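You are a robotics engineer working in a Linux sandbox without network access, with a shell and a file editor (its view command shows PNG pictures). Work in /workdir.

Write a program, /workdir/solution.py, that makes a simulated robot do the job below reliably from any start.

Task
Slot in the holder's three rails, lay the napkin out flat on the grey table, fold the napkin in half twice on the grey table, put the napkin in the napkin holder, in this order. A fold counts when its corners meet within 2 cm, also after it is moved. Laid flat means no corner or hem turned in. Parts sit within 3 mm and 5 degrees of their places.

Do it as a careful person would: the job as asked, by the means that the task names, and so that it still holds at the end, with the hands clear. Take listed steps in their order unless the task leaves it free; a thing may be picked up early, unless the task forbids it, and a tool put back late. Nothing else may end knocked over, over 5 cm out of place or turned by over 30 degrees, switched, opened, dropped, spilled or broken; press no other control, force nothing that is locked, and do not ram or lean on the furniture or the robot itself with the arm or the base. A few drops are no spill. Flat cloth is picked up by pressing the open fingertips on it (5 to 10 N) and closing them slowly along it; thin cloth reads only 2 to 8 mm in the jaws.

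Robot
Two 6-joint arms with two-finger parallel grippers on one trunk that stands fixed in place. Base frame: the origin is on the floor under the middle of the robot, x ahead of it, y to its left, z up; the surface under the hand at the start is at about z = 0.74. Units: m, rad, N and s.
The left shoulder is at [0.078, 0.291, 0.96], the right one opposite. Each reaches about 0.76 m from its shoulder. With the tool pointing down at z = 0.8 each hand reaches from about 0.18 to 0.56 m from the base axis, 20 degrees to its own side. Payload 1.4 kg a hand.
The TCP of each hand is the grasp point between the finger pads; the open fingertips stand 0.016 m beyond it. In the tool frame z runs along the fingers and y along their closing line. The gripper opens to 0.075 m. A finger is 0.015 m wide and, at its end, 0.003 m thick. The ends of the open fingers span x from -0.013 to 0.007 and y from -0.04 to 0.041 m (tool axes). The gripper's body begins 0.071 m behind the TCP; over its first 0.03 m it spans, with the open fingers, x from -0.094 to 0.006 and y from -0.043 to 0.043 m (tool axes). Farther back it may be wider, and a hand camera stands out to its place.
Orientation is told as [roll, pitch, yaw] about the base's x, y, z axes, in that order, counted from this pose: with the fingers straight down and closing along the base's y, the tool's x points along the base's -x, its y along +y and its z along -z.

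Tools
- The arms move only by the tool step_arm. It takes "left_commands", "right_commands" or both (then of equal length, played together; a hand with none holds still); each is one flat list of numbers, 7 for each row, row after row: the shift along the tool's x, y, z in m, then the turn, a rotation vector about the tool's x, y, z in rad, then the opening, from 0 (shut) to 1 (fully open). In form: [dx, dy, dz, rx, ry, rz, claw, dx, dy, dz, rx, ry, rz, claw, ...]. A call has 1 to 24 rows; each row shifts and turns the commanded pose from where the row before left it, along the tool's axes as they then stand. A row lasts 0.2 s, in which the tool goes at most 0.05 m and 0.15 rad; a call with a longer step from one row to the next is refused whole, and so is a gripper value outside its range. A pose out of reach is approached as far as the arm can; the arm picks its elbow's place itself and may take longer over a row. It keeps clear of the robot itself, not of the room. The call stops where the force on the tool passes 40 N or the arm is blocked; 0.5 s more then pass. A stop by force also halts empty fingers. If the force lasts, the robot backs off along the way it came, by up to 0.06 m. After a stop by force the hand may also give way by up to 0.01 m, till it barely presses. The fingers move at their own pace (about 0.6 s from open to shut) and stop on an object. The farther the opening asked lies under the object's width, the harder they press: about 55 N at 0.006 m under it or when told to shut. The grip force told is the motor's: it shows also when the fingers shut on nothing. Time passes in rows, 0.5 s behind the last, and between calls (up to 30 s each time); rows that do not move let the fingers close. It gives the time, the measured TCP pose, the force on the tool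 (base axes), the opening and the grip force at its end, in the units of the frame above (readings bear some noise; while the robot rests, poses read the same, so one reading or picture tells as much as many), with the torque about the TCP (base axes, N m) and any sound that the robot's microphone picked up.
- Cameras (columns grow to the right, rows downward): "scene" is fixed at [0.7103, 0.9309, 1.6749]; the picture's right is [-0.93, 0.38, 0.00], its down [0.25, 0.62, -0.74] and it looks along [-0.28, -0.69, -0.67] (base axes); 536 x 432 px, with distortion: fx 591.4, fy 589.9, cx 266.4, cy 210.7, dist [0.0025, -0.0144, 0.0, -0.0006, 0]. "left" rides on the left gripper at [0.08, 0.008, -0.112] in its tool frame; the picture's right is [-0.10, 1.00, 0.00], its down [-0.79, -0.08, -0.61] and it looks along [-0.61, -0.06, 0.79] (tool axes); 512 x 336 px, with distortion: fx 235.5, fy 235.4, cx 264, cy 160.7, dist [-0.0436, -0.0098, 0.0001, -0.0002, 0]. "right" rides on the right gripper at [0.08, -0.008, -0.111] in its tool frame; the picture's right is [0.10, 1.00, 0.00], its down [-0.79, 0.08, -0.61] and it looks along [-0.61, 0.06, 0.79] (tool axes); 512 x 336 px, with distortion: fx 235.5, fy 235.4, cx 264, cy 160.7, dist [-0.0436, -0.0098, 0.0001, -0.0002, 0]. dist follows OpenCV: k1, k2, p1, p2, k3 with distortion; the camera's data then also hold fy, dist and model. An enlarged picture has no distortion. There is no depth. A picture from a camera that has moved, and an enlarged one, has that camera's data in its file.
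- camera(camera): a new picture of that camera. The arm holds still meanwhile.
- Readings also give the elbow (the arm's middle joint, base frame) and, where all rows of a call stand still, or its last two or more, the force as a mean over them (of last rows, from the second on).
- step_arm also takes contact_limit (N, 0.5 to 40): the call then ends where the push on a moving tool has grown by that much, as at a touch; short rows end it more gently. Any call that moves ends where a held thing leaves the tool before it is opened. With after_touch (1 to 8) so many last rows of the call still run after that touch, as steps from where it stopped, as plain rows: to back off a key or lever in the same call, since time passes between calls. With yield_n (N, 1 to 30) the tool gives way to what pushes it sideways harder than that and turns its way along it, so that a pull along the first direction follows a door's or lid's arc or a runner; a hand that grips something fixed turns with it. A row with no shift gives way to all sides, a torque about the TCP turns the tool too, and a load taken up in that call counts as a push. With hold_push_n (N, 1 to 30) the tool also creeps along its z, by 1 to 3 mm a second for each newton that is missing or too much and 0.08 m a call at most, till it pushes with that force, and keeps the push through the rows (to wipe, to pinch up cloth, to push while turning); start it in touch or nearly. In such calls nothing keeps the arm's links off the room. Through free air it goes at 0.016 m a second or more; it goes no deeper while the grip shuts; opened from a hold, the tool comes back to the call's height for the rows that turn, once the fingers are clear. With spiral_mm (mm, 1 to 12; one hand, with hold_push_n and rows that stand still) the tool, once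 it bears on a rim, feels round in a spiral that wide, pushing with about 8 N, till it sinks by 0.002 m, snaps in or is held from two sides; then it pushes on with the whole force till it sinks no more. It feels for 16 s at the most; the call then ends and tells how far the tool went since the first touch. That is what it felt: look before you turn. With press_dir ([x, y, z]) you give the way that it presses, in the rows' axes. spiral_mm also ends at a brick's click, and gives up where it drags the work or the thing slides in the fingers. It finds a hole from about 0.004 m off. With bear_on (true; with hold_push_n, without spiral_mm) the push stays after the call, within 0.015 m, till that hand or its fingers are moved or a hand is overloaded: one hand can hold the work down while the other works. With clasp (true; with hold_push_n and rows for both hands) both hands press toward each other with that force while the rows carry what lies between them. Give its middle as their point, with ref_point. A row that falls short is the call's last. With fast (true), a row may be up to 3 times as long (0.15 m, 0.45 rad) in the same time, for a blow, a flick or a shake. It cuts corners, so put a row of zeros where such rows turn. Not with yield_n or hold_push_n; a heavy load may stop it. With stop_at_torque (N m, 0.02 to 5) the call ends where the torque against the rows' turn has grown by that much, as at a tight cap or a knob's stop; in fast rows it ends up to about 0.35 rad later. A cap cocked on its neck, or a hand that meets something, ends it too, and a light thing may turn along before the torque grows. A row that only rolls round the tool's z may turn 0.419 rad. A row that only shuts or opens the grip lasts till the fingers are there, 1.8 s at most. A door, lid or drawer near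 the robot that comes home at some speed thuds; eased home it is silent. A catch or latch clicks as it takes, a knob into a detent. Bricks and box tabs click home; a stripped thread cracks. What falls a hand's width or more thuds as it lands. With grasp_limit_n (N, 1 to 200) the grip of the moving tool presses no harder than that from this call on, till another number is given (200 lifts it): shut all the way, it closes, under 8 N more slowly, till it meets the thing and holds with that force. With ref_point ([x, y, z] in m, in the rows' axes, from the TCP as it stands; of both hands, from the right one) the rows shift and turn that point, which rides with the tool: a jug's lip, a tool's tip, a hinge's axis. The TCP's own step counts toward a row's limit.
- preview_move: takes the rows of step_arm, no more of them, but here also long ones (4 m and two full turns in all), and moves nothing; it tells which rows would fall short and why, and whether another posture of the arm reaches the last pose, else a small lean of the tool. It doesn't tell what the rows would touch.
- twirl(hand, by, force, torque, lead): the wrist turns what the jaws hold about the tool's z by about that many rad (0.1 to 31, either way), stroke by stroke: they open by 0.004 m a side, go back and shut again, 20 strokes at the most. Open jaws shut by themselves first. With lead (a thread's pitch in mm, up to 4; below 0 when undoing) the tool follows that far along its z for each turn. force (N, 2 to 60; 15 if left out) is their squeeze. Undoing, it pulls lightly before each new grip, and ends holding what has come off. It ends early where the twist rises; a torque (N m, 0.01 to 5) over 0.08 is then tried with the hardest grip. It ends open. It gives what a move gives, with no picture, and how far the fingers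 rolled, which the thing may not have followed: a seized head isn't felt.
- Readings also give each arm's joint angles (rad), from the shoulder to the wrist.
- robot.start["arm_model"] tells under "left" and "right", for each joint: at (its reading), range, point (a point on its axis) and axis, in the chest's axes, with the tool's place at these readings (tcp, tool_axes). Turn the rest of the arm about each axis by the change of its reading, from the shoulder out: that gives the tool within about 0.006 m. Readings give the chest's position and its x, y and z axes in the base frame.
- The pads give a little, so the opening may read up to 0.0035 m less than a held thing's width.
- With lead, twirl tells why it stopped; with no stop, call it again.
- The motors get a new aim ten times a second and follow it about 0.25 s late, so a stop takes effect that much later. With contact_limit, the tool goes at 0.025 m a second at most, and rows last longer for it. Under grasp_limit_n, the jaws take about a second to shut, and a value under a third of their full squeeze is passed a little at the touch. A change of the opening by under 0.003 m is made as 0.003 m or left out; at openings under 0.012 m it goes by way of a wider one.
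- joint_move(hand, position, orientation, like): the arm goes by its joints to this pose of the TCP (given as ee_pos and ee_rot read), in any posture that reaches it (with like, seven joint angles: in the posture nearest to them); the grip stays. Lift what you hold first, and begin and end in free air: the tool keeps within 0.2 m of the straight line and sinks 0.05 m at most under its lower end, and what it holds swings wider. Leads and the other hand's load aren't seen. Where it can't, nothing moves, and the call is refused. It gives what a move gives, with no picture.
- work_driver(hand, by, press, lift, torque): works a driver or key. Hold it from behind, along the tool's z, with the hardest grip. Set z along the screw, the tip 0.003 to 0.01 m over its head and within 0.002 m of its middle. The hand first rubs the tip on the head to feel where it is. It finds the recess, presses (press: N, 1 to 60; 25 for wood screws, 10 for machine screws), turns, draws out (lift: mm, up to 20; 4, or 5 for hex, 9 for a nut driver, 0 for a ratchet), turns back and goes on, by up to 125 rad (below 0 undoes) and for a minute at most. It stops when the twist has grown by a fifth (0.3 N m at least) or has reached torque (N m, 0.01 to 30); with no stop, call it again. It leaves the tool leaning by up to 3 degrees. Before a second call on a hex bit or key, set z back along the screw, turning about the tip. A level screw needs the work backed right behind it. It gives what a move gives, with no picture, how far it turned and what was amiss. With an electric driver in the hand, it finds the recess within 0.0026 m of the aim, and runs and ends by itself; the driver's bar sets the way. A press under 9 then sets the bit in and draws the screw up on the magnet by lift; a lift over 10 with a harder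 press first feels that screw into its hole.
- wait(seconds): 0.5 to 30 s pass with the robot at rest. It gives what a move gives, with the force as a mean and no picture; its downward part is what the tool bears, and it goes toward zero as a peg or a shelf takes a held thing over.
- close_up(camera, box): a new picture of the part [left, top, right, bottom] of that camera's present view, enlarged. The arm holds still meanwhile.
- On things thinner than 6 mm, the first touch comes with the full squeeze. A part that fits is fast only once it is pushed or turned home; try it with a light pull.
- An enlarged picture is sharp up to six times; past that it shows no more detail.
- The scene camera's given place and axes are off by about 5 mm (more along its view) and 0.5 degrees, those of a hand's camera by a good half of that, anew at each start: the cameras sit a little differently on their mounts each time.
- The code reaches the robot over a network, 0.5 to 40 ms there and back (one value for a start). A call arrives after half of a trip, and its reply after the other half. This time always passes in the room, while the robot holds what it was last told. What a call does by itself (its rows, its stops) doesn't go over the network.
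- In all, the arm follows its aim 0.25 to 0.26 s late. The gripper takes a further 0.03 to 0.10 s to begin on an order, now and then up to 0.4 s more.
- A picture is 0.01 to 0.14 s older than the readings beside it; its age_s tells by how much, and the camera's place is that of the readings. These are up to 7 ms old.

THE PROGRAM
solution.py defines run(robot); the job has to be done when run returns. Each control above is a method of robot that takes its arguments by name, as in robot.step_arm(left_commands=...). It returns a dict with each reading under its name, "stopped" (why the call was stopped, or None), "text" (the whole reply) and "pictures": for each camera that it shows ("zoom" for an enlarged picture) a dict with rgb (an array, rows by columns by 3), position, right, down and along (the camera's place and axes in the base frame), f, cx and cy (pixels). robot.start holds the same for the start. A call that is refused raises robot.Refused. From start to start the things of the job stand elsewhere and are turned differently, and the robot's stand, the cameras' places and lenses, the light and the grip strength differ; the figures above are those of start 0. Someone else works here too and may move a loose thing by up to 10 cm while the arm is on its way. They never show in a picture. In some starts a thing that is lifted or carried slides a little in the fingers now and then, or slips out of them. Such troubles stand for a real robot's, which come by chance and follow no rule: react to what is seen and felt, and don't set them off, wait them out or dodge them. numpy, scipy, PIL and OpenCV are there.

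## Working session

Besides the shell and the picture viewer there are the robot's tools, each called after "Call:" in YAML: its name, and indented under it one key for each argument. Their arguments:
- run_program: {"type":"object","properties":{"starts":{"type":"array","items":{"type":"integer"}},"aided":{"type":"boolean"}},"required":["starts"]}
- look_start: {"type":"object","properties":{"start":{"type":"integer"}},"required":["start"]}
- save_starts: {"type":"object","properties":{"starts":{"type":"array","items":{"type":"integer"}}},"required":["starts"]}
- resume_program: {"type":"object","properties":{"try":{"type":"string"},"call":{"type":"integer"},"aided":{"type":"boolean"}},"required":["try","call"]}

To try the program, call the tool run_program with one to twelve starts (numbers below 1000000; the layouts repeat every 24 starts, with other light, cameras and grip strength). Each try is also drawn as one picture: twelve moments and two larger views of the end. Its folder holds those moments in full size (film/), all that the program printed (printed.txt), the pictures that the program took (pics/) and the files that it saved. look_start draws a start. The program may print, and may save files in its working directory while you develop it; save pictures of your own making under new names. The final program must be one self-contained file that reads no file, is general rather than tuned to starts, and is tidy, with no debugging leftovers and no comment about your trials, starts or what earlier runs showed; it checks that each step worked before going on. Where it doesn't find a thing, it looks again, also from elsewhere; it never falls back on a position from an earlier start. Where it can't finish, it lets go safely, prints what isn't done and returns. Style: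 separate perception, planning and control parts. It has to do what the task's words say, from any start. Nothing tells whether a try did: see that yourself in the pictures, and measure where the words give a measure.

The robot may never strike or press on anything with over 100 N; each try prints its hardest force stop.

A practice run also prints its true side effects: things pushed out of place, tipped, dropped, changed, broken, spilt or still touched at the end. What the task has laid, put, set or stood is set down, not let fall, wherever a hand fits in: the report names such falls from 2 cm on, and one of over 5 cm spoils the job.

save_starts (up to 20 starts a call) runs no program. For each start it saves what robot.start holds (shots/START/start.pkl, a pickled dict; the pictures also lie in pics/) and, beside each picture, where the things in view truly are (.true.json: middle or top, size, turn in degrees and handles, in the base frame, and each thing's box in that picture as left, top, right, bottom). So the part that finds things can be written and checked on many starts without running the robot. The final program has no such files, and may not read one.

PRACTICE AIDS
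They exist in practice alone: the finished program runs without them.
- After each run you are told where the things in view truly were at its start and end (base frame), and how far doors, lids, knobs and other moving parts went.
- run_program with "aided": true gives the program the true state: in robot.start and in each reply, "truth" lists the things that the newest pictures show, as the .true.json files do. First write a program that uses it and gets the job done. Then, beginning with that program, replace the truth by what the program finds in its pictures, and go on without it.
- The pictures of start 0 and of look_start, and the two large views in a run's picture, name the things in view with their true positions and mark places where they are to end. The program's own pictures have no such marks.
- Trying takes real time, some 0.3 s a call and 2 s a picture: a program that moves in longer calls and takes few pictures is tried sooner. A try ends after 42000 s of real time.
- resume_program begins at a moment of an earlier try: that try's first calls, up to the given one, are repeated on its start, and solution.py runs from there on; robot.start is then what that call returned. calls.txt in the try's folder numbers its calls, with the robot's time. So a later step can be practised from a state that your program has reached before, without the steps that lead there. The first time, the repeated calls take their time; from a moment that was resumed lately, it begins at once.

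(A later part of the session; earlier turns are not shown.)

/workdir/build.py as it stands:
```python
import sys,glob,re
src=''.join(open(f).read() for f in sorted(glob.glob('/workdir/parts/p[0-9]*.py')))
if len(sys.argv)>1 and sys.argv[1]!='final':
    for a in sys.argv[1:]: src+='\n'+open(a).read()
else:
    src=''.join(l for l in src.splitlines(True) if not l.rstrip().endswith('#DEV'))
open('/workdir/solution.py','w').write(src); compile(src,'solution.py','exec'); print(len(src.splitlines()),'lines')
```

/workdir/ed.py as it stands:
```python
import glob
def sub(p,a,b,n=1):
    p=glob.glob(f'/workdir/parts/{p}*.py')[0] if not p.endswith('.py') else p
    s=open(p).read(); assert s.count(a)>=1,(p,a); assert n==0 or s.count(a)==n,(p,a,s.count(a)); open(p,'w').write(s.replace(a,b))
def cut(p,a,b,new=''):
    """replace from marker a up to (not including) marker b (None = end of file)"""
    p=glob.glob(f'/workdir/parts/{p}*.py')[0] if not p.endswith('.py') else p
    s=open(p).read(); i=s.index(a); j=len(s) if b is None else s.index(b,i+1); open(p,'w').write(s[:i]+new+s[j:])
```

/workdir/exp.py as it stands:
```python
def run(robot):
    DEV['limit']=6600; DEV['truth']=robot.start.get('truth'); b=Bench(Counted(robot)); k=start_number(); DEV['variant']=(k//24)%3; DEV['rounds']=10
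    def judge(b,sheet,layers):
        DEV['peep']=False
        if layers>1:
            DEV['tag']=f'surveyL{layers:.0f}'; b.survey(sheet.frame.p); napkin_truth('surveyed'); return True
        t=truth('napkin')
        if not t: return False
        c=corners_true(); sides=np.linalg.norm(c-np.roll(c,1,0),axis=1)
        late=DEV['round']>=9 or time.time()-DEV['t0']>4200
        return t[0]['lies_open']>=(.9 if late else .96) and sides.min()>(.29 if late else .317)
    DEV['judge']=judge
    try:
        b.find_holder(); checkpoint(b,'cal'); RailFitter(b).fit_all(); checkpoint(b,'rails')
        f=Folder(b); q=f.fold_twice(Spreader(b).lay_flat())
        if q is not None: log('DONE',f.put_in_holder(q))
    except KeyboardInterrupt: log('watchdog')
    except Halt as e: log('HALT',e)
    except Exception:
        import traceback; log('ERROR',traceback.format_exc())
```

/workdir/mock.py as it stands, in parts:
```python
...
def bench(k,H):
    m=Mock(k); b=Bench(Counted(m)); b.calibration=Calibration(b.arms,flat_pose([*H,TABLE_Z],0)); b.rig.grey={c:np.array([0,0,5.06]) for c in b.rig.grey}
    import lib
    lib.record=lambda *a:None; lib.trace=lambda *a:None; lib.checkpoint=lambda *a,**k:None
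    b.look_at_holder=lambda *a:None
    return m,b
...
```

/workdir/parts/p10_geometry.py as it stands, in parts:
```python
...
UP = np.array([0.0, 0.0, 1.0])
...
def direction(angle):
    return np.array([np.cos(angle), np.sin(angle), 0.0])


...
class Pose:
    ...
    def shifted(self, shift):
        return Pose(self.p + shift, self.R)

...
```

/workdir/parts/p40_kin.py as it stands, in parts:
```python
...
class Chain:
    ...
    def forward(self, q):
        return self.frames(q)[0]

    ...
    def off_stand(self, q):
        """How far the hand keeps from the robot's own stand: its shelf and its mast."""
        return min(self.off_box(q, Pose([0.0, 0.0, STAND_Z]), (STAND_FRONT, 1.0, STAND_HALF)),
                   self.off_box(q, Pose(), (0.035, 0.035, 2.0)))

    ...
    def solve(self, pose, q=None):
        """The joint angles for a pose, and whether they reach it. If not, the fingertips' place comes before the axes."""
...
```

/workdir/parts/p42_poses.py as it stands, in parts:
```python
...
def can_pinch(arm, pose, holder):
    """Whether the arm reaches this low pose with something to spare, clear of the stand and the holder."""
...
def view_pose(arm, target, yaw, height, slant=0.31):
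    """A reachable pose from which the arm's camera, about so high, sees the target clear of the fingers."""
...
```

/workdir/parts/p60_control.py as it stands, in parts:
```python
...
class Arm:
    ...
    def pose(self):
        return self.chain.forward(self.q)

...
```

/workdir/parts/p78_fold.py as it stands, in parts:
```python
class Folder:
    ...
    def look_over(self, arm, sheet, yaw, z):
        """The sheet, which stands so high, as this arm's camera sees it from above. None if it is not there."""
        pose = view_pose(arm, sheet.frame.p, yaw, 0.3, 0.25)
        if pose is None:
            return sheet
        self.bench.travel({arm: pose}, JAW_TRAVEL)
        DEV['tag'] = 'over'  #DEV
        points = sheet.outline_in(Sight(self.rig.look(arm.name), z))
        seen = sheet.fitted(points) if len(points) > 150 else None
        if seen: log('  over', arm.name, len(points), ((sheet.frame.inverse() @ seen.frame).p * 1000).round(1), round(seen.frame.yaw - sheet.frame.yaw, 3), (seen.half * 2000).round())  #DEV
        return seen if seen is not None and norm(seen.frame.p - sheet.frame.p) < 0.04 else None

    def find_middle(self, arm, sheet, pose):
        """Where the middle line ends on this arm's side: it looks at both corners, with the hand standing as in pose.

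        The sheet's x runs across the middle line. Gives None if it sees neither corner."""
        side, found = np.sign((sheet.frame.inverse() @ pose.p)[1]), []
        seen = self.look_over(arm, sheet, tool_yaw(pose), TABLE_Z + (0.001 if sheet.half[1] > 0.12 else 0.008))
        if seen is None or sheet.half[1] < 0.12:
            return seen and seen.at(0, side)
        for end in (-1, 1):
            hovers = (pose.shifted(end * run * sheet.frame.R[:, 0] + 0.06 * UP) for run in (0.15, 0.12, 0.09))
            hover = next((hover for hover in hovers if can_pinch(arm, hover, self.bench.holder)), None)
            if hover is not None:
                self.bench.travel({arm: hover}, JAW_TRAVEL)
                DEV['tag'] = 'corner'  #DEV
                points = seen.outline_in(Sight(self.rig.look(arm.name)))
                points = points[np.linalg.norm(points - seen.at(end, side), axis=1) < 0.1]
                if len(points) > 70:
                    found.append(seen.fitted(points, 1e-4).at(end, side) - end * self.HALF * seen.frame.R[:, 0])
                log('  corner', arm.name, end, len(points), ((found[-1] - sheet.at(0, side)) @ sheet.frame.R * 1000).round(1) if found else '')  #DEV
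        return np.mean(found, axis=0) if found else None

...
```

View /workdir/view/a.png

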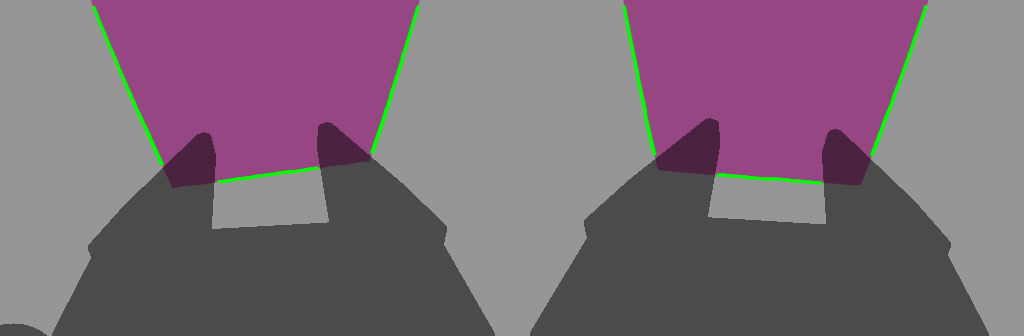

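```bash
cd /workdir && python3 - <<'E'
from ed import *
sub('p78','view_pose(arm, sheet.frame.p, yaw, 0.3, 0.25)','view_pose(arm, sheet.frame.p - (sheet.half[1] - 0.08) * direction(yaw), yaw, 0.3, 0.25)')
sub('mock.py','b.look_at_holder=lambda *a:None','b.look_at_holder=lambda *a:None; b.calibration.add_touch=lambda *a:None')
E
time python3 mock.py 2>&1 | grep -v "slips\|pressed\|stretch\|cal chi\|widths"
```

```text
GRIPS [([0.272, 0.094], 0.8, 0.0), ([0.271, -0.238], 0.9, 0.0)] finish
  re-aim left [-2.  0.  0.] 0.8 -> 0.5
  re-aim right [-1. -1.  0.] 0.9 -> 0.5
HANG span 0.299 yaws [-1.54  1.54]
([], True) 33.799999999999955 0.09495031462893966 0.06742673292295867
SHEET [435. -71.] -0.0 [331. 331.] corners [3. 1. 1. 1.] rim [1. 1. 1. 1. 1.] unseen 0
  over left 487 [ 1.5 -1.6  0. ] 0.011 [330. 332.]
  corner left -1 134 [-0.5  1.9  0. ]
  over right 452 [ 1.4 -0.4  0. ] -0.006 [330. 332.]
  corner right -1 135 [-1.3 -3.6  0. ]
  corner right 1 109 [1.2 0.8 0. ]
FOLD {'left': [0.435, 0.079, 0.74, -1.57, 0.0], 'right': [0.435, -0.22, 0.74, 1.57, 0.0]}
SHEET [ 427. -114.] 1.12 [330. 165.] corners [2. 2. 2. 2.] rim [1. 1. 1. 1. 1.] unseen 0
  over left 486 [-2.  1.  0.] -0.0 [323. 162.]
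  over right 414 [-6.2 -1.6  0. ] 0.001 [323. 162.]
FOLD {'left': [0.37, -0.089, 0.74, -0.45, 0.6], 'right': [0.462, -0.138, 0.74, -0.45, 0.3]}
SHEET [426. -37.] -0.0 [162. 163.] corners [1. 2. 1. 1.] rim [1. 1. 1. 1. 1.] unseen 0
130.20000000000095 0.029524767612709415 0.015907361280345037
  over left 298 [-3.6 -9.2  0. ] 0.012 [159. 159.]
SHEET [529. 265.] -0.0 [163. 163.] corners [2. 1. 1. 2.] rim [1. 1. 1. 1. 1.] unseen 0
True 164.8999999999994 0.029524767612709415 0.015907361280345037
GRIPS [([0.273, -0.055], 0.4, 0.0), ([0.271, -0.387], 0.7, 0.0)] finish
  re-aim left [-2. -0.  0.] 0.4 -> 0.5
  re-aim right [-1. -0.  0.] 0.7 -> 0.5
HANG span 0.301 yaws [-1.56  1.55]
([], True) 37.99999999999999 0.09632430368679826 0.06849334145718783
SHEET [ 435. -221.] 0.0 [330. 331.] corners [1. 1. 1. 2.] rim [1. 1. 1. 1. 1.] unseen 0
  over left 422 [ 0.4 -0.3  0. ] 0.007 [330. 331.]
  corner left -1 133 [-0.3  2.5  0. ]
  over right 458 [-0.3 -0.8  0. ] -0.008 [330. 332.]
  corner right -1 133 [-2.2 -1.8  0. ]
  corner right 1 114 [ 1.3 -1.4  0. ]
FOLD {'left': [0.435, -0.071, 0.74, -1.57, 0.2], 'right': [0.435, -0.37, 0.74, 1.57, 0.0]}
SHEET [ 427. -219.] 1.12 [330. 165.] corners [1. 2. 2. 1.] rim [1. 1. 1. 1. 1.] unseen 0
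  over left 579 [-1.7  1.2  0. ] -0.002 [323. 162.]
  over right 405 [-7.2 -1.4  0. ] 0.0 [323. 162.]
FOLD {'left': [0.37, -0.193, 0.74, -0.45, 0.6], 'right': [0.462, -0.243, 0.74, -0.45, 0.3]}
SHEET [ 426. -149.] 0.0 [162. 163.] corners [2. 1. 1. 1.] rim [1. 1. 1. 1. 1.] unseen 0
138.30000000000058 0.025185695887508474 0.009550313423570735
  over left 356 [-5.3 -9.1  0. ] 0.008 [158. 159.]
SHEET [480. 117.] 0.0 [162. 163.] corners [1. 1. 1. 2.] rim [1. 1. 1. 1. 1.] unseen 0
True 173.799999999999 0.025185695887508474 0.009550313423570735
GRIPS [([0.272, -0.005], 0.8, 0.0), ([0.271, -0.337], 0.6, 0.0)] finish
  re-aim left [-2.  0.  0.] 0.8 -> 0.5
  re-aim right [-2. -1.  0.] 0.6 -> 0.4
HANG span 0.307 yaws [-1.57  1.56]
([], True) 34.79999999999996 0.09610273326325378 0.08642305105612136
SHEET [ 435. -171.] -0.0 [331. 331.] corners [2. 1. 1. 2.] rim [1. 1. 1. 1. 1.] unseen 0
  over left 404 [ 1.5 -2.5  0. ] 0.01 [330. 332.]
  corner left -1 134 [-0.4  1.6  0. ]
  over right 455 [-0.3 -1.3  0. ] -0.007 [330. 331.]
  corner right -1 133 [-2.  -2.5  0. ]
  corner right 1 111 [1.3 0.8 0. ]
FOLD {'left': [0.435, -0.022, 0.74, -1.57, 0.0], 'right': [0.435, -0.319, 0.74, 1.57, 0.0]}
SHEET [ 427. -169.] 1.12 [330. 165.] corners [1. 2. 3. 2.] rim [1. 1. 1. 1. 1.] unseen 0
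  over left 533 [-2.   1.1  0. ] -0.001 [323. 162.]
  over right 406 [-6.8 -1.5  0. ] -0.0 [323. 162.]
FOLD {'left': [0.37, -0.144, 0.74, -0.45, 0.6], 'right': [0.462, -0.193, 0.74, -0.45, 0.3]}
SHEET [ 426. -101.] -0.0 [162. 163.] corners [1. 1. 1. 1.] rim [1. 1. 1. 1. 1.] unseen 0
132.60000000000085 0.02809517818847888 0.01555142534719595
  over left 423 [-4.8 -8.7  0. ] 0.004 [160. 160.]
SHEET [431. 166.] -0.0 [163. 163.] corners [1. 1. 1. 1.] rim [1. 1. 1. 1. 1.] unseen 0
True 166.19999999999933 0.02809517818847888 0.01555142534719595
real	0m14.357s
user	0m14.308s
sys	0m0.376s
```

```bash
cd /workdir && python3 - <<'E'
from ed import *
sub('p78','''            hovers = (pose.shifted(end * run * sheet.frame.R[:, 0] + 0.06 * UP) for run in (0.15, 0.12, 0.09))
            hover = next((hover for hover in hovers if can_pinch(arm, hover, self.bench.holder)), None)
''','''            hovers = (arm.chain.solve(pose.shifted(end * run * sheet.frame.R[:, 0] + 0.06 * UP))[0] for run in (0.13, 0.1, 0.07))
            hover = next((arm.chain.forward(q) for q in hovers if arm.chain.off_stand(q) > 0.02), None)
''')
E
python3 mock.py 2>&1 | grep "corner \|True" | head -12; python3 build.py exp.py
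```

```text
([], True) 33.799999999999955 0.09495031462893966 0.06742673292295867
  corner left -1 134 [-0.2  2.6  0. ]
  corner left 1 130 [ 1.2 -5.2  0. ]
  corner right -1 134 [-2.  -2.8  0. ]
  corner right 1 132 [1.5 1.6 0. ]
True 167.59999999999928 0.028948581283498153 0.01676928754309329
([], True) 37.99999999999999 0.09632430368679826 0.06849334145718783
  corner left -1 133 [-0.1  1.9  0. ]
  corner left 1 130 [-0.7 -3.3  0. ]
  corner right -1 133 [-2.2 -1.9  0. ]
  corner right 1 134 [ 1.2 -1.6  0. ]
True 179.39999999999867 0.024805077905990524 0.010136793625331975
2316 lines
```

Call:
run_program:
  starts: [72,79,92,25,30,33,40,45,50,58,62,67]
  aided: true

```text
start 72: the program ran to its end; ended at 693 s after 478 calls; force stops 0; side effects: none; picture: runs/039_start72/film.png
truly, at the start (base frame, m): rhinestone rail middle [0.286, 0.281, 0.752], turned -99.0 degrees; rhinestone rail middle [0.338, 0.253, 0.752], turned 87.0 degrees; rhinestone rail middle [0.372, 0.257, 0.752], turned -89.0 degrees; napkin middle [0.458, -0.135, 0.755], its own corners [[0.472, -0.083, 0.741], [0.554, -0.101, 0.756], [0.523, -0.224, 0.741], [0.333, -0.131, 0.741]], 37% lying open; grey table top [0.595, -0.02, 0.74], turned -90.0 degrees; napkin holder top [0.54, 0.255, 0.748], turned -90.0 degrees; napkin holder middle [0.54, 0.255, 0.766], turned -90.0 degrees; little drawer middle [0.344, 0.505, 0.755], turned -90.0 degrees; little drawer middle [0.499, 0.465, 0.755], turned -90.0 degrees
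truly, at the end (base frame, m): rhinestone rail middle [0.539, 0.14, 0.76], turned 0.0 degrees; rhinestone rail middle [0.538, 0.37, 0.76], turned -180.0 degrees; rhinestone rail middle [0.655, 0.256, 0.76], turned -90.0 degrees; napkin middle [0.477, -0.054, 0.745], its own corners [[0.553, -0.224, 0.743], [0.317, -0.205, 0.748], [0.343, 0.12, 0.745], [0.535, 0.086, 0.746]], 75% lying open; grey table top [0.595, -0.02, 0.74], turned -90.0 degrees; napkin holder top [0.54, 0.255, 0.748], turned -90.0 degrees; napkin holder middle [0.54, 0.255, 0.766], turned -90.0 degrees
truly, parts that move: brown carton left top flap turns from 90 (shut) to 0 (open) degrees: 0 at the start, 0 to 0 on the way, 0 at the end; brown carton left bottom flap turns from 90 (shut) to 0 (open) degrees: 0 at the start, 0 to 0 on the way, 0 at the end; brown carton front bottom flap turns from 90 (shut) to 0 (open) degrees: 0 at the start, 0 to 0 on the way, 0 at the end; brown carton left wall turns from 90 (shut) to 0 (open) degrees: 2 at the start, 2 to 2 on the way, 2 at the end

start 79: the program ran to its end; ended at 639 s after 447 calls; force stops 0; side effects: none; picture: runs/039_start79/film.png
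truly, at the start (base frame, m): rhinestone rail middle [0.203, 0.166, 0.752], turned -91.0 degrees; rhinestone rail middle [0.236, 0.188, 0.752], turned -92.0 degrees; rhinestone rail middle [0.274, 0.16, 0.752], turned -93.0 degrees; napkin middle [0.356, -0.144, 0.757], its own corners [[0.411, -0.12, 0.741], [0.461, -0.184, 0.754], [0.333, -0.252, 0.746], [0.279, -0.039, 0.741]], 34% lying open; grey table top [0.495, -0.07, 0.74], turned -90.0 degrees; napkin holder top [0.44, 0.205, 0.748], turned -90.0 degrees; napkin holder middle [0.44, 0.205, 0.766], turned -90.0 degrees; little drawer middle [0.399, 0.415, 0.755], turned -90.0 degrees; little drawer middle [0.244, 0.455, 0.755], turned -90.0 degrees
truly, at the end (base frame, m): rhinestone rail middle [0.44, 0.091, 0.76], turned 0.0 degrees; rhinestone rail middle [0.439, 0.32, 0.76], turned 0.0 degrees; rhinestone rail middle [0.554, 0.205, 0.76], turned -90.0 degrees; napkin middle [0.433, -0.124, 0.742], its own corners [[0.593, 0.04, 0.741], [0.586, -0.284, 0.761], [0.331, -0.284, 0.742], [0.261, 0.037, 0.741]], 91% lying open; grey table top [0.495, -0.07, 0.74], turned -90.0 degrees; napkin holder top [0.44, 0.205, 0.748], turned -90.0 degrees; napkin holder middle [0.44, 0.205, 0.766], turned -90.0 degrees; red tape gun middle [0.349, -0.576, 0.769], turned 10.0 degrees; little drawer middle [0.399, 0.415, 0.755], turned -90.0 degrees; little drawer middle [0.244, 0.455, 0.755], turned -90.0 degrees
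truly, parts that move: brown carton left bottom flap turns from 90 (shut) to 0 (open) degrees: 0 at the start, 0 to 0 on the way, 0 at the end; brown carton left wall turns from 90 (shut) to 0 (open) degrees: 2 at the start, 2 to 2 on the way, 2 at the end; brown carton left top flap turns from 90 (shut) to 0 (open) degrees: 0 at the start, 0 to 0 on the way, 0 at the end

start 92: the program ran to its end; ended at 448 s after 338 calls; force stops 0; side effects: none; picture: runs/039_start92/film.png
truly, at the start (base frame, m): rhinestone rail middle [0.284, 0.218, 0.752], turned -99.0 degrees; rhinestone rail middle [0.335, 0.21, 0.752], turned -90.0 degrees; rhinestone rail middle [0.379, 0.223, 0.752], turned -84.0 degrees; napkin middle [0.494, -0.183, 0.758], its own corners [[0.523, -0.132, 0.741], [0.594, -0.175, 0.741], [0.49, -0.309, 0.741], [0.362, -0.108, 0.741]], 35% lying open; grey table top [0.595, -0.07, 0.74], turned -90.0 degrees; napkin holder top [0.54, 0.205, 0.748], turned -90.0 degrees; little drawer middle [0.344, 0.58, 0.755], turned -90.0 degrees; little drawer middle [0.344, 0.455, 0.755], turned -90.0 degrees; chest top middle [0.505, 0.558, 0.755], turned -90.0 degrees; little drawer middle [0.499, 0.415, 0.755], turned -90.0 degrees; chest base middle [0.495, 0.73, 0.812], turned -90.0 degrees; pearl cap middle [0.305, 0.83, 0.753], turned -90.0 degrees; pearl cap middle [0.355, 0.83, 0.753], turned -90.0 degrees; grooved post middle [0.425, 0.855, 0.807], turned -90.0 degrees; pearl cap middle [0.305, 0.88, 0.753], turned -90.0 degrees; pearl cap middle [0.355, 0.88, 0.753], turned -90.0 degrees
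truly, at the end (base frame, m): rhinestone rail middle [0.539, 0.091, 0.76], turned 0.0 degrees; rhinestone rail middle [0.539, 0.32, 0.76], turned 0.0 degrees; rhinestone rail middle [0.655, 0.206, 0.76], turned -90.0 degrees; napkin middle [0.442, -0.126, 0.741], its own corners [[0.58, -0.002, 0.742], [0.443, -0.307, 0.754], [0.445, -0.31, 0.741], [0.579, -0.006, 0.741]], 51% lying open; grey table top [0.595, -0.07, 0.74], turned -90.0 degrees; napkin holder top [0.54, 0.205, 0.748], turned -90.0 degrees; napkin holder middle [0.54, 0.205, 0.766], turned -90.0 degrees; red tape gun middle [0.449, -0.576, 0.769], turned 10.0 degrees; little drawer middle [0.499, 0.415, 0.755], turned -90.0 degrees
truly, parts that move: brown carton left bottom flap turns from 90 (shut) to 0 (open) degrees: 0 at the start, 0 to 0 on the way, 0 at the end; brown carton left wall turns from 90 (shut) to 0 (open) degrees: 2 at the start, 2 to 2 on the way, 2 at the end; brown carton front bottom flap turns from 90 (shut) to 0 (open) degrees: 0 at the start, 0 to 0 on the way, 0 at the end; brown carton left top flap turns from 90 (shut) to 0 (open) degrees: 0 at the start, 0 to 0 on the way, 0 at the end

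start 25: the program ran to its end; ended at 592 s after 426 calls; force stops 0; side effects: none; picture: runs/039_start25/film.png
truly, at the start (base frame, m): rhinestone rail middle [0.287, 0.23, 0.752], turned -85.0 degrees; rhinestone rail middle [0.336, 0.361, 0.752], turned -96.0 degrees; rhinestone rail middle [0.384, 0.341, 0.752], turned -88.0 degrees; napkin middle [0.424, -0.054, 0.756], its own corners [[0.466, -0.03, 0.741], [0.476, -0.049, 0.758], [0.451, -0.188, 0.741], [0.314, -0.009, 0.741]], 33% lying open; grey table top [0.595, 0.03, 0.74], turned -90.0 degrees; napkin holder top [0.54, 0.305, 0.748], turned -90.0 degrees; napkin holder middle [0.54, 0.305, 0.766], turned -90.0 degrees; little drawer middle [0.344, 0.555, 0.755], turned -90.0 degrees; little drawer middle [0.499, 0.515, 0.755], turned -90.0 degrees
truly, at the end (base frame, m): rhinestone rail middle [0.352, 0.246, 0.752], turned -92.0 degrees; rhinestone rail middle [0.539, 0.42, 0.76], turned -180.0 degrees; rhinestone rail middle [0.655, 0.305, 0.76], turned 90.0 degrees; napkin middle [0.424, -0.054, 0.756], its own corners [[0.466, -0.03, 0.741], [0.476, -0.049, 0.758], [0.451, -0.188, 0.741], [0.314, -0.009, 0.741]], 33% lying open; grey table top [0.595, 0.03, 0.74], turned -90.0 degrees; napkin holder top [0.54, 0.305, 0.748], turned -90.0 degrees; napkin holder middle [0.54, 0.305, 0.766], turned -90.0 degrees; little drawer middle [0.344, 0.555, 0.755], turned -90.0 degrees; red tape gun middle [0.449, -0.476, 0.769], turned 10.0 degrees; little drawer middle [0.499, 0.515, 0.755], turned -90.0 degrees; brown carton left bottom flap middle [0.358, -0.665, 0.748], turned to 0.0 degrees (shut 90.0, open 0.0); brown carton front bottom flap middle [0.354, -0.69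, 0.742], turned to 0.0 degrees (shut 90.0, open 0.0); brown carton left wall middle [0.445, -0.665, 0.748], turned to 2.0 degrees (shut 90.0, open 0.0); brown carton middle [0.445, -0.69, 0.742], turned -90.0 degrees; little drawer middle [0.344, 0.68, 0.755], turned -90.0 degrees; chest top middle [0.505, 0.658, 0.755], turned -90.0 degrees
truly, parts that move: brown carton left bottom flap turns from 90 (shut) to 0 (open) degrees: 0 at the start, 0 to 0 on the way, 0 at the end; brown carton left wall turns from 90 (shut) to 0 (open) degrees: 2 at the start, 2 to 2 on the way, 2 at the end; brown carton left top flap turns from 90 (shut) to 0 (open) degrees: 0 at the start, 0 to 0 on the way, 0 at the end; brown carton front bottom flap turns from 90 (shut) to 0 (open) degrees: 0 at the start, 0 to 0 on the way, 0 at the end

start 30: the program ran to its end; ended at 672 s after 484 calls; force stops 0; side effects: none; picture: runs/039_start30/film.png
truly, at the start (base frame, m): rhinestone rail middle [0.229, 0.191, 0.752], turned 97.0 degrees; rhinestone rail middle [0.286, 0.133, 0.752], turned -93.0 degrees; rhinestone rail middle [0.339, 0.021, 0.752], turned -90.0 degrees; napkin middle [0.435, -0.24, 0.757], its own corners [[0.47, -0.215, 0.741], [0.519, -0.275, 0.741], [0.443, -0.365, 0.741], [0.34, -0.149, 0.742]], 32% lying open; grey table top [0.545, -0.17, 0.74], turned -90.0 degrees; napkin holder top [0.49, 0.105, 0.748], turned -90.0 degrees; napkin holder middle [0.49, 0.105, 0.766], turned -90.0 degrees; little drawer middle [0.294, 0.355, 0.755], turned -90.0 degrees; little drawer middle [0.449, 0.315, 0.755], turned -90.0 degrees
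truly, at the end (base frame, m): rhinestone rail middle [0.49, -0.008, 0.76], turned -179.0 degrees; rhinestone rail middle [0.486, 0.222, 0.76], turned 1.0 degrees; rhinestone rail middle [0.604, 0.108, 0.76], turned -89.0 degrees; napkin middle [0.477, -0.201, 0.742], its own corners [[0.325, -0.022, 0.741], [0.308, -0.354, 0.741], [0.631, -0.377, 0.742], [0.622, -0.07, 0.752]], 92% lying open; grey table top [0.545, -0.17, 0.74], turned -90.0 degrees; napkin holder middle [0.489, 0.107, 0.766], turned -89.0 degrees; red tape gun middle [0.399, -0.676, 0.769], turned 10.0 degrees; little drawer middle [0.449, 0.315, 0.755], turned -90.0 degrees

start 33: the program ran to its end; ended at 615 s after 458 calls; force stops 0; side effects: none; picture: runs/039_start33/film.png
truly, at the start (base frame, m): rhinestone rail middle [0.286, 0.138, 0.752], turned 85.0 degrees; rhinestone rail middle [0.339, 0.204, 0.752], turned -90.0 degrees; rhinestone rail middle [0.379, 0.207, 0.752], turned -93.0 degrees; napkin middle [0.43, -0.233, 0.756], its own corners [[0.448, -0.18, 0.741], [0.523, -0.227, 0.741], [0.456, -0.31, 0.741], [0.299, -0.184, 0.742]], 35% lying open; grey table top [0.595, -0.07, 0.74], turned -90.0 degrees; napkin holder top [0.54, 0.205, 0.748], turned -90.0 degrees; napkin holder middle [0.54, 0.205, 0.766], turned -90.0 degrees; little drawer middle [0.344, 0.455, 0.755], turned -90.0 degrees; little drawer middle [0.499, 0.415, 0.755], turned -90.0 degrees
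truly, at the end (base frame, m): rhinestone rail middle [0.539, 0.091, 0.76], turned -180.0 degrees; rhinestone rail middle [0.539, 0.321, 0.76], turned 0.0 degrees; rhinestone rail middle [0.655, 0.206, 0.76], turned -90.0 degrees; napkin middle [0.481, -0.125, 0.743], its own corners [[0.325, 0.044, 0.745], [0.564, 0.032, 0.742], [0.568, -0.293, 0.751], [0.328, -0.289, 0.741]], 83% lying open; grey table top [0.595, -0.07, 0.74], turned -90.0 degrees; napkin holder top [0.54, 0.206, 0.748], turned -90.0 degrees; napkin holder middle [0.54, 0.206, 0.766], turned -90.0 degrees; red tape gun middle [0.449, -0.576, 0.769], turned 10.0 degrees; little drawer middle [0.499, 0.415, 0.755], turned -90.0 degrees
truly, parts that move: brown carton left bottom flap turns from 90 (shut) to 0 (open) degrees: 0 at the start, 0 to 0 on the way, 0 at the end; brown carton front bottom flap turns from 90 (shut) to 0 (open) degrees: 0 at the start, 0 to 0 on the way, 0 at the end; brown carton left wall turns from 90 (shut) to 0 (open) degrees: 2 at the start, 2 to 2 on the way, 2 at the end; brown carton left top flap turns from 90 (shut) to 0 (open) degrees: 0 at the start, 0 to 0 on the way, 0 at the end

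start 40: the program ran to its end; ended at 595 s after 436 calls; force stops 0; side effects: none; picture: runs/039_start40/film.png
truly, at the start (base frame, m): rhinestone rail middle [0.233, 0.21, 0.752], turned -84.0 degrees; rhinestone rail middle [0.288, 0.223, 0.752], turned -90.0 degrees; rhinestone rail middle [0.325, 0.177, 0.752], turned -93.0 degrees; napkin middle [0.432, -0.159, 0.753], its own corners [[0.449, -0.101, 0.741], [0.521, -0.107, 0.751], [0.525, -0.273, 0.741], [0.31, -0.131, 0.741]], 36% lying open; grey table top [0.545, -0.07, 0.74], turned -90.0 degrees; napkin holder top [0.49, 0.205, 0.748], turned -90.0 degrees; napkin holder middle [0.49, 0.205, 0.766], turned -90.0 degrees; little drawer middle [0.449, 0.415, 0.755], turned -90.0 degrees; little drawer middle [0.294, 0.455, 0.755], turned -90.0 degrees
truly, at the end (base frame, m): rhinestone rail middle [0.489, 0.091, 0.76], turned 0.0 degrees; rhinestone rail middle [0.489, 0.321, 0.76], turned 0.0 degrees; rhinestone rail middle [0.604, 0.207, 0.76], turned -90.0 degrees; napkin middle [0.474, -0.103, 0.742], its own corners [[0.325, 0.071, 0.741], [0.304, -0.259, 0.741], [0.598, -0.28, 0.741], [0.591, 0.045, 0.747]], 88% lying open; grey table top [0.545, -0.07, 0.74], turned -90.0 degrees; napkin holder top [0.49, 0.205, 0.748], turned -90.0 degrees; napkin holder middle [0.49, 0.205, 0.766], turned -90.0 degrees; red tape gun middle [0.399, -0.576, 0.769], turned 10.0 degrees; little drawer middle [0.449, 0.415, 0.755], turned -90.0 degrees
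truly, parts that move: brown carton left bottom flap turns from 90 (shut) to 0 (open) degrees: 0 at the start, 0 to 0 on the way, 0 at the end; brown carton left wall turns from 90 (shut) to 0 (open) degrees: 2 at the start, 2 to 2 on the way, 2 at the end; brown carton front bottom flap turns from 90 (shut) to 0 (open) degrees: 0 at the start, 0 to 0 on the way, 0 at the end; brown carton left top flap turns from 90 (shut) to 0 (open) degrees: 0 at the start, 0 to 0 on the way, 0 at the end

start 45: the program ran to its end; ended at 607 s after 457 calls; force stops 0; side effects: none; picture: runs/039_start45/film.png
truly, at the start (base frame, m): rhinestone rail middle [0.302, 0.084, 0.752], turned 91.0 degrees; rhinestone rail middle [0.333, 0.155, 0.752], turned -90.0 degrees; rhinestone rail middle [0.378, 0.103, 0.752], turned 93.0 degrees; napkin middle [0.406, -0.195, 0.757], its own corners [[0.448, -0.163, 0.741], [0.479, -0.184, 0.766], [0.408, -0.353, 0.741], [0.323, -0.108, 0.741]], 34% lying open; grey table top [0.595, -0.12, 0.74], turned -90.0 degrees; napkin holder top [0.54, 0.155, 0.748], turned -90.0 degrees; napkin holder middle [0.54, 0.155, 0.766], turned -90.0 degrees; little drawer middle [0.344, 0.405, 0.755], turned -90.0 degrees; little drawer middle [0.499, 0.365, 0.755], turned -90.0 degrees; little drawer middle [0.344, 0.53, 0.755], turned -90.0 degrees
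truly, at the end (base frame, m): rhinestone rail middle [0.654, 0.156, 0.76], turned 90.0 degrees; rhinestone rail middle [0.539, 0.04, 0.76], turned 0.0 degrees; rhinestone rail middle [0.54, 0.271, 0.76], turned -180.0 degrees; napkin middle [0.51, -0.181, 0.745], its own corners [[0.346, -0.055, 0.741], [0.434, -0.376, 0.741], [0.602, -0.317, 0.744], [0.511, -0.015, 0.742]], 61% lying open; grey table top [0.595, -0.12, 0.74], turned -90.0 degrees; napkin holder top [0.54, 0.155, 0.748], turned -90.0 degrees; napkin holder middle [0.54, 0.155, 0.766], turned -90.0 degrees; red tape gun middle [0.449, -0.626, 0.769], turned 10.0 degrees; little drawer middle [0.499, 0.365, 0.755], turned -90.0 degrees
truly, parts that move: brown carton left wall turns from 90 (shut) to 0 (open) degrees: 2 at the start, 2 to 2 on the way, 2 at the end; brown carton left bottom flap turns from 90 (shut) to 0 (open) degrees: 0 at the start, 0 to 0 on the way, 0 at the end

start 50: the program ran to its end; ended at 593 s after 430 calls; force stops 0; side effects: none; picture: runs/039_start50/film.png
truly, at the start (base frame, m): rhinestone rail middle [0.294, 0.263, 0.752], turned -86.0 degrees; rhinestone rail middle [0.34, 0.225, 0.752], turned -86.0 degrees; rhinestone rail middle [0.379, 0.228, 0.752], turned -91.0 degrees; napkin middle [0.462, -0.142, 0.756], its own corners [[0.494, -0.1, 0.741], [0.538, -0.132, 0.757], [0.489, -0.286, 0.741], [0.357, -0.078, 0.741]], 32% lying open; grey table top [0.595, -0.07, 0.74], turned -90.0 degrees; napkin holder top [0.54, 0.205, 0.748], turned -90.0 degrees; little drawer middle [0.344, 0.58, 0.755], turned -90.0 degrees; little drawer middle [0.344, 0.455, 0.755], turned -90.0 degrees; chest top middle [0.505, 0.558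, 0.755], turned -90.0 degrees; little drawer middle [0.499, 0.415, 0.755], turned -90.0 degrees; chest base middle [0.495, 0.73, 0.812], turned -90.0 degrees; pearl cap middle [0.305, 0.83, 0.753], turned -90.0 degrees; pearl cap middle [0.355, 0.83, 0.753], turned -90.0 degrees; grooved post middle [0.425, 0.855, 0.807], turned -90.0 degrees; pearl cap middle [0.305, 0.88, 0.753], turned -90.0 degrees; pearl cap middle [0.355, 0.88, 0.753], turned -90.0 degrees
truly, at the end (base frame, m): rhinestone rail middle [0.541, 0.091, 0.76], turned 0.0 degrees; rhinestone rail middle [0.539, 0.321, 0.76], turned 0.0 degrees; rhinestone rail middle [0.654, 0.206, 0.76], turned -90.0 degrees; napkin middle [0.469, -0.114, 0.743], its own corners [[0.311, 0.054, 0.75], [0.32, -0.269, 0.741], [0.624, -0.271, 0.741], [0.602, 0.046, 0.741]], 89% lying open; grey table top [0.595, -0.07, 0.74], turned -90.0 degrees; napkin holder top [0.539, 0.206, 0.748], turned -90.0 degrees; napkin holder middle [0.539, 0.206, 0.766], turned -90.0 degrees; red tape gun middle [0.449, -0.576, 0.769], turned 10.0 degrees; little drawer middle [0.499, 0.415, 0.755], turned -90.0 degrees
truly, parts that move: brown carton left bottom flap turns from 90 (shut) to 0 (open) degrees: 0 at the start, 0 to 0 on the way, 0 at the end; brown carton left wall turns from 90 (shut) to 0 (open) degrees: 2 at the start, 2 to 2 on the way, 2 at the end; brown carton front bottom flap turns from 90 (shut) to 0 (open) degrees: 0 at the start, 0 to 0 on the way, 0 at the end

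start 58: the program ran to its end; ended at 319 s after 198 calls; force stops 0; side effects: none; picture: runs/039_start58/film.png
truly, at the start (base frame, m): rhinestone rail middle [0.191, 0.121, 0.752], turned -86.0 degrees; rhinestone rail middle [0.231, 0.157, 0.752], turned -89.0 degrees; rhinestone rail middle [0.271, 0.048, 0.752], turned -91.0 degrees; napkin middle [0.432, -0.236, 0.757], its own corners [[0.458, -0.187, 0.741], [0.526, -0.209, 0.751], [0.45, -0.307, 0.751], [0.31, -0.251, 0.741]], 33% lying open; grey table top [0.495, -0.12, 0.74], turned -90.0 degrees; napkin holder top [0.44, 0.155, 0.748], turned -90.0 degrees; napkin holder middle [0.44, 0.155, 0.766], turned -90.0 degrees; little drawer middle [0.399, 0.365, 0.755], turned -90.0 degrees; little drawer middle [0.244, 0.405, 0.755], turned -90.0 degrees
truly, at the end (base frame, m): rhinestone rail middle [0.439, 0.041, 0.76], turned 0.0 degrees; rhinestone rail middle [0.438, 0.271, 0.76], turned 0.0 degrees; rhinestone rail middle [0.555, 0.155, 0.76], turned -90.0 degrees; napkin middle [0.432, -0.236, 0.757], its own corners [[0.458, -0.187, 0.741], [0.526, -0.209, 0.751], [0.45, -0.307, 0.751], [0.31, -0.251, 0.741]], 33% lying open; grey table top [0.495, -0.12, 0.74], turned -90.0 degrees; napkin holder top [0.44, 0.155, 0.748], turned -90.0 degrees; little drawer middle [0.244, 0.405, 0.755], turned -90.0 degrees; little drawer middle [0.399, 0.365, 0.755], turned -90.0 degrees; little drawer middle [0.244, 0.53, 0.755], turned -90.0 degrees; chest top middle [0.405, 0.508, 0.755], turned -90.0 degrees; red tape gun middle [0.349, -0.626, 0.769], turned 10.0 degrees; napkin holder middle [0.44, 0.155, 0.766], turned -90.0 degrees; chest base middle [0.395, 0.68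, 0.812], turned -90.0 degrees; chest leaflet middle [0.653, 0.541, 0.873], turned -89.0 degrees; grooved post middle [0.325, 0.805, 0.807], turned -90.0 degrees
truly, parts that move: brown carton left wall turns from 90 (shut) to 0 (open) degrees: 2 at the start, 2 to 2 on the way, 2 at the end

start 62: the program ran to its end; ended at 446 s after 374 calls; force stops 0; side effects: none; picture: runs/039_start62/film.png
truly, at the start (base frame, m): rhinestone rail middle [0.247, 0.337, 0.752], turned -85.0 degrees; rhinestone rail middle [0.286, 0.304, 0.752], turned -91.0 degrees; rhinestone rail middle [0.329, 0.334, 0.752], turned -96.0 degrees; napkin middle [0.494, -0.053, 0.756], its own corners [[0.527, -0.009, 0.741], [0.588, -0.065, 0.741], [0.495, -0.142, 0.743], [0.367, -0.024, 0.741]], 32% lying open; grey table top [0.545, 0.03, 0.74], turned -90.0 degrees; napkin holder top [0.49, 0.305, 0.748], turned -90.0 degrees; napkin holder middle [0.49, 0.305, 0.766], turned -90.0 degrees; little drawer middle [0.449, 0.515, 0.755], turned -90.0 degrees; little drawer middle [0.294, 0.555, 0.755], turned -90.0 degrees
truly, at the end (base frame, m): rhinestone rail middle [0.245, 0.337, 0.752], turned -86.0 degrees; rhinestone rail middle [0.486, 0.421, 0.76], turned -179.0 degrees; rhinestone rail middle [0.603, 0.308, 0.76], turned 91.0 degrees; napkin middle [0.494, -0.053, 0.756], its own corners [[0.527, -0.009, 0.741], [0.588, -0.065, 0.741], [0.495, -0.142, 0.743], [0.367, -0.024, 0.741]], 32% lying open; grey table top [0.545, 0.03, 0.74], turned -90.0 degrees; napkin holder top [0.489, 0.306, 0.748], turned -89.0 degrees; red tape gun middle [0.399, -0.476, 0.769], turned 10.0 degrees; little drawer middle [0.294, 0.555, 0.755], turned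 -90.0 degrees; napkin holder middle [0.489, 0.306, 0.766], turned -89.0 degrees; brown carton left bottom flap middle [0.308, -0.665, 0.748], turned to 0.0 degrees (shut 90.0, open 0.0); brown carton left wall middle [0.395, -0.665, 0.748], turned to 2.0 degrees (shut 90.0, open 0.0); brown carton front bottom flap middle [0.304, -0.69, 0.742], turned to 0.0 degrees (shut 90.0, open 0.0); little drawer middle [0.449, 0.515, 0.755], turned -90.0 degrees; brown carton middle [0.395, -0.69, 0.742], turned -90.0 degrees; brown carton left top flap middle [0.483, -0.665, 0.748], turned to 0.0 degrees (shut 90.0, open 0.0); little drawer middle [0.294, 0.68, 0.755], turned -90.0 degrees
truly, parts that move: brown carton left top flap turns from 90 (shut) to 0 (open) degrees: 0 at the start, 0 to 0 on the way, 0 at the end; brown carton left bottom flap turns from 90 (shut) to 0 (open) degrees: 0 at the start, 0 to 0 on the way, 0 at the end; brown carton left wall turns from 90 (shut) to 0 (open) degrees: 2 at the start, 2 to 2 on the way, 2 at the end; brown carton front bottom flap turns from 90 (shut) to 0 (open) degrees: 0 at the start, 0 to 0 on the way, 0 at the end

start 67: the program ran to its end; ended at 557 s after 382 calls; force stops 0; side effects: none; picture: runs/039_start67/film.png
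truly, at the start (base frame, m): rhinestone rail middle [0.218, 0.221, 0.752], turned -90.0 degrees; rhinestone rail middle [0.263, 0.183, 0.752], turned -82.0 degrees; rhinestone rail middle [0.334, 0.199, 0.752], turned -92.0 degrees; napkin middle [0.451, -0.138, 0.757], its own corners [[0.485, -0.12, 0.741], [0.543, -0.17, 0.75], [0.474, -0.262, 0.741], [0.365, -0.045, 0.741]], 33% lying open; grey table top [0.545, -0.07, 0.74], turned -90.0 degrees; napkin holder top [0.49, 0.205, 0.748], turned -90.0 degrees; napkin holder middle [0.49, 0.205, 0.766], turned -90.0 degrees; little drawer middle [0.449, 0.415, 0.755], turned -90.0 degrees; little drawer middle [0.294, 0.455, 0.755], turned -90.0 degrees; chest top middle [0.455, 0.558, 0.755], turned -90.0 degrees; little drawer middle [0.294, 0.58, 0.755], turned -90.0 degrees
truly, at the end (base frame, m): rhinestone rail middle [0.49, 0.091, 0.76], turned 0.0 degrees; rhinestone rail middle [0.488, 0.321, 0.76], turned 0.0 degrees; rhinestone rail middle [0.605, 0.206, 0.76], turned -90.0 degrees; napkin middle [0.488, -0.104, 0.749], its own corners [[0.326, 0.032, 0.743], [0.545, 0.016, 0.768], [0.542, -0.225, 0.749], [0.395, -0.101, 0.741]], 51% lying open; grey table top [0.545, -0.07, 0.74], turned -90.0 degrees; napkin holder top [0.49, 0.205, 0.748], turned -90.0 degrees; napkin holder middle [0.49, 0.205, 0.766], turned -90.0 degrees; red tape gun middle [0.399, -0.576, 0.769], turned 10.0 degrees; little drawer middle [0.449, 0.415, 0.755], turned -90.0 degrees
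truly, parts that move: brown carton left bottom flap turns from 90 (shut) to 0 (open) degrees: 0 at the start, 0 to 0 on the way, 0 at the end; brown carton left wall turns from 90 (shut) to 0 (open) degrees: 2 at the start, 2 to 2 on the way, 2 at the end; brown carton front bottom flap turns from 90 (shut) to 0 (open) degrees: 0 at the start, 0 to 0 on the way, 0 at the end; brown carton left top flap turns from 90 (shut) to 0 (open) degrees: 0 at the start, 0 to 0 on the way, 0 at the end; brown carton front top flap turns from 90 (shut) to 0 (open) degrees: 0 at the start, 0 to 0 on the way, 0 at the end
```

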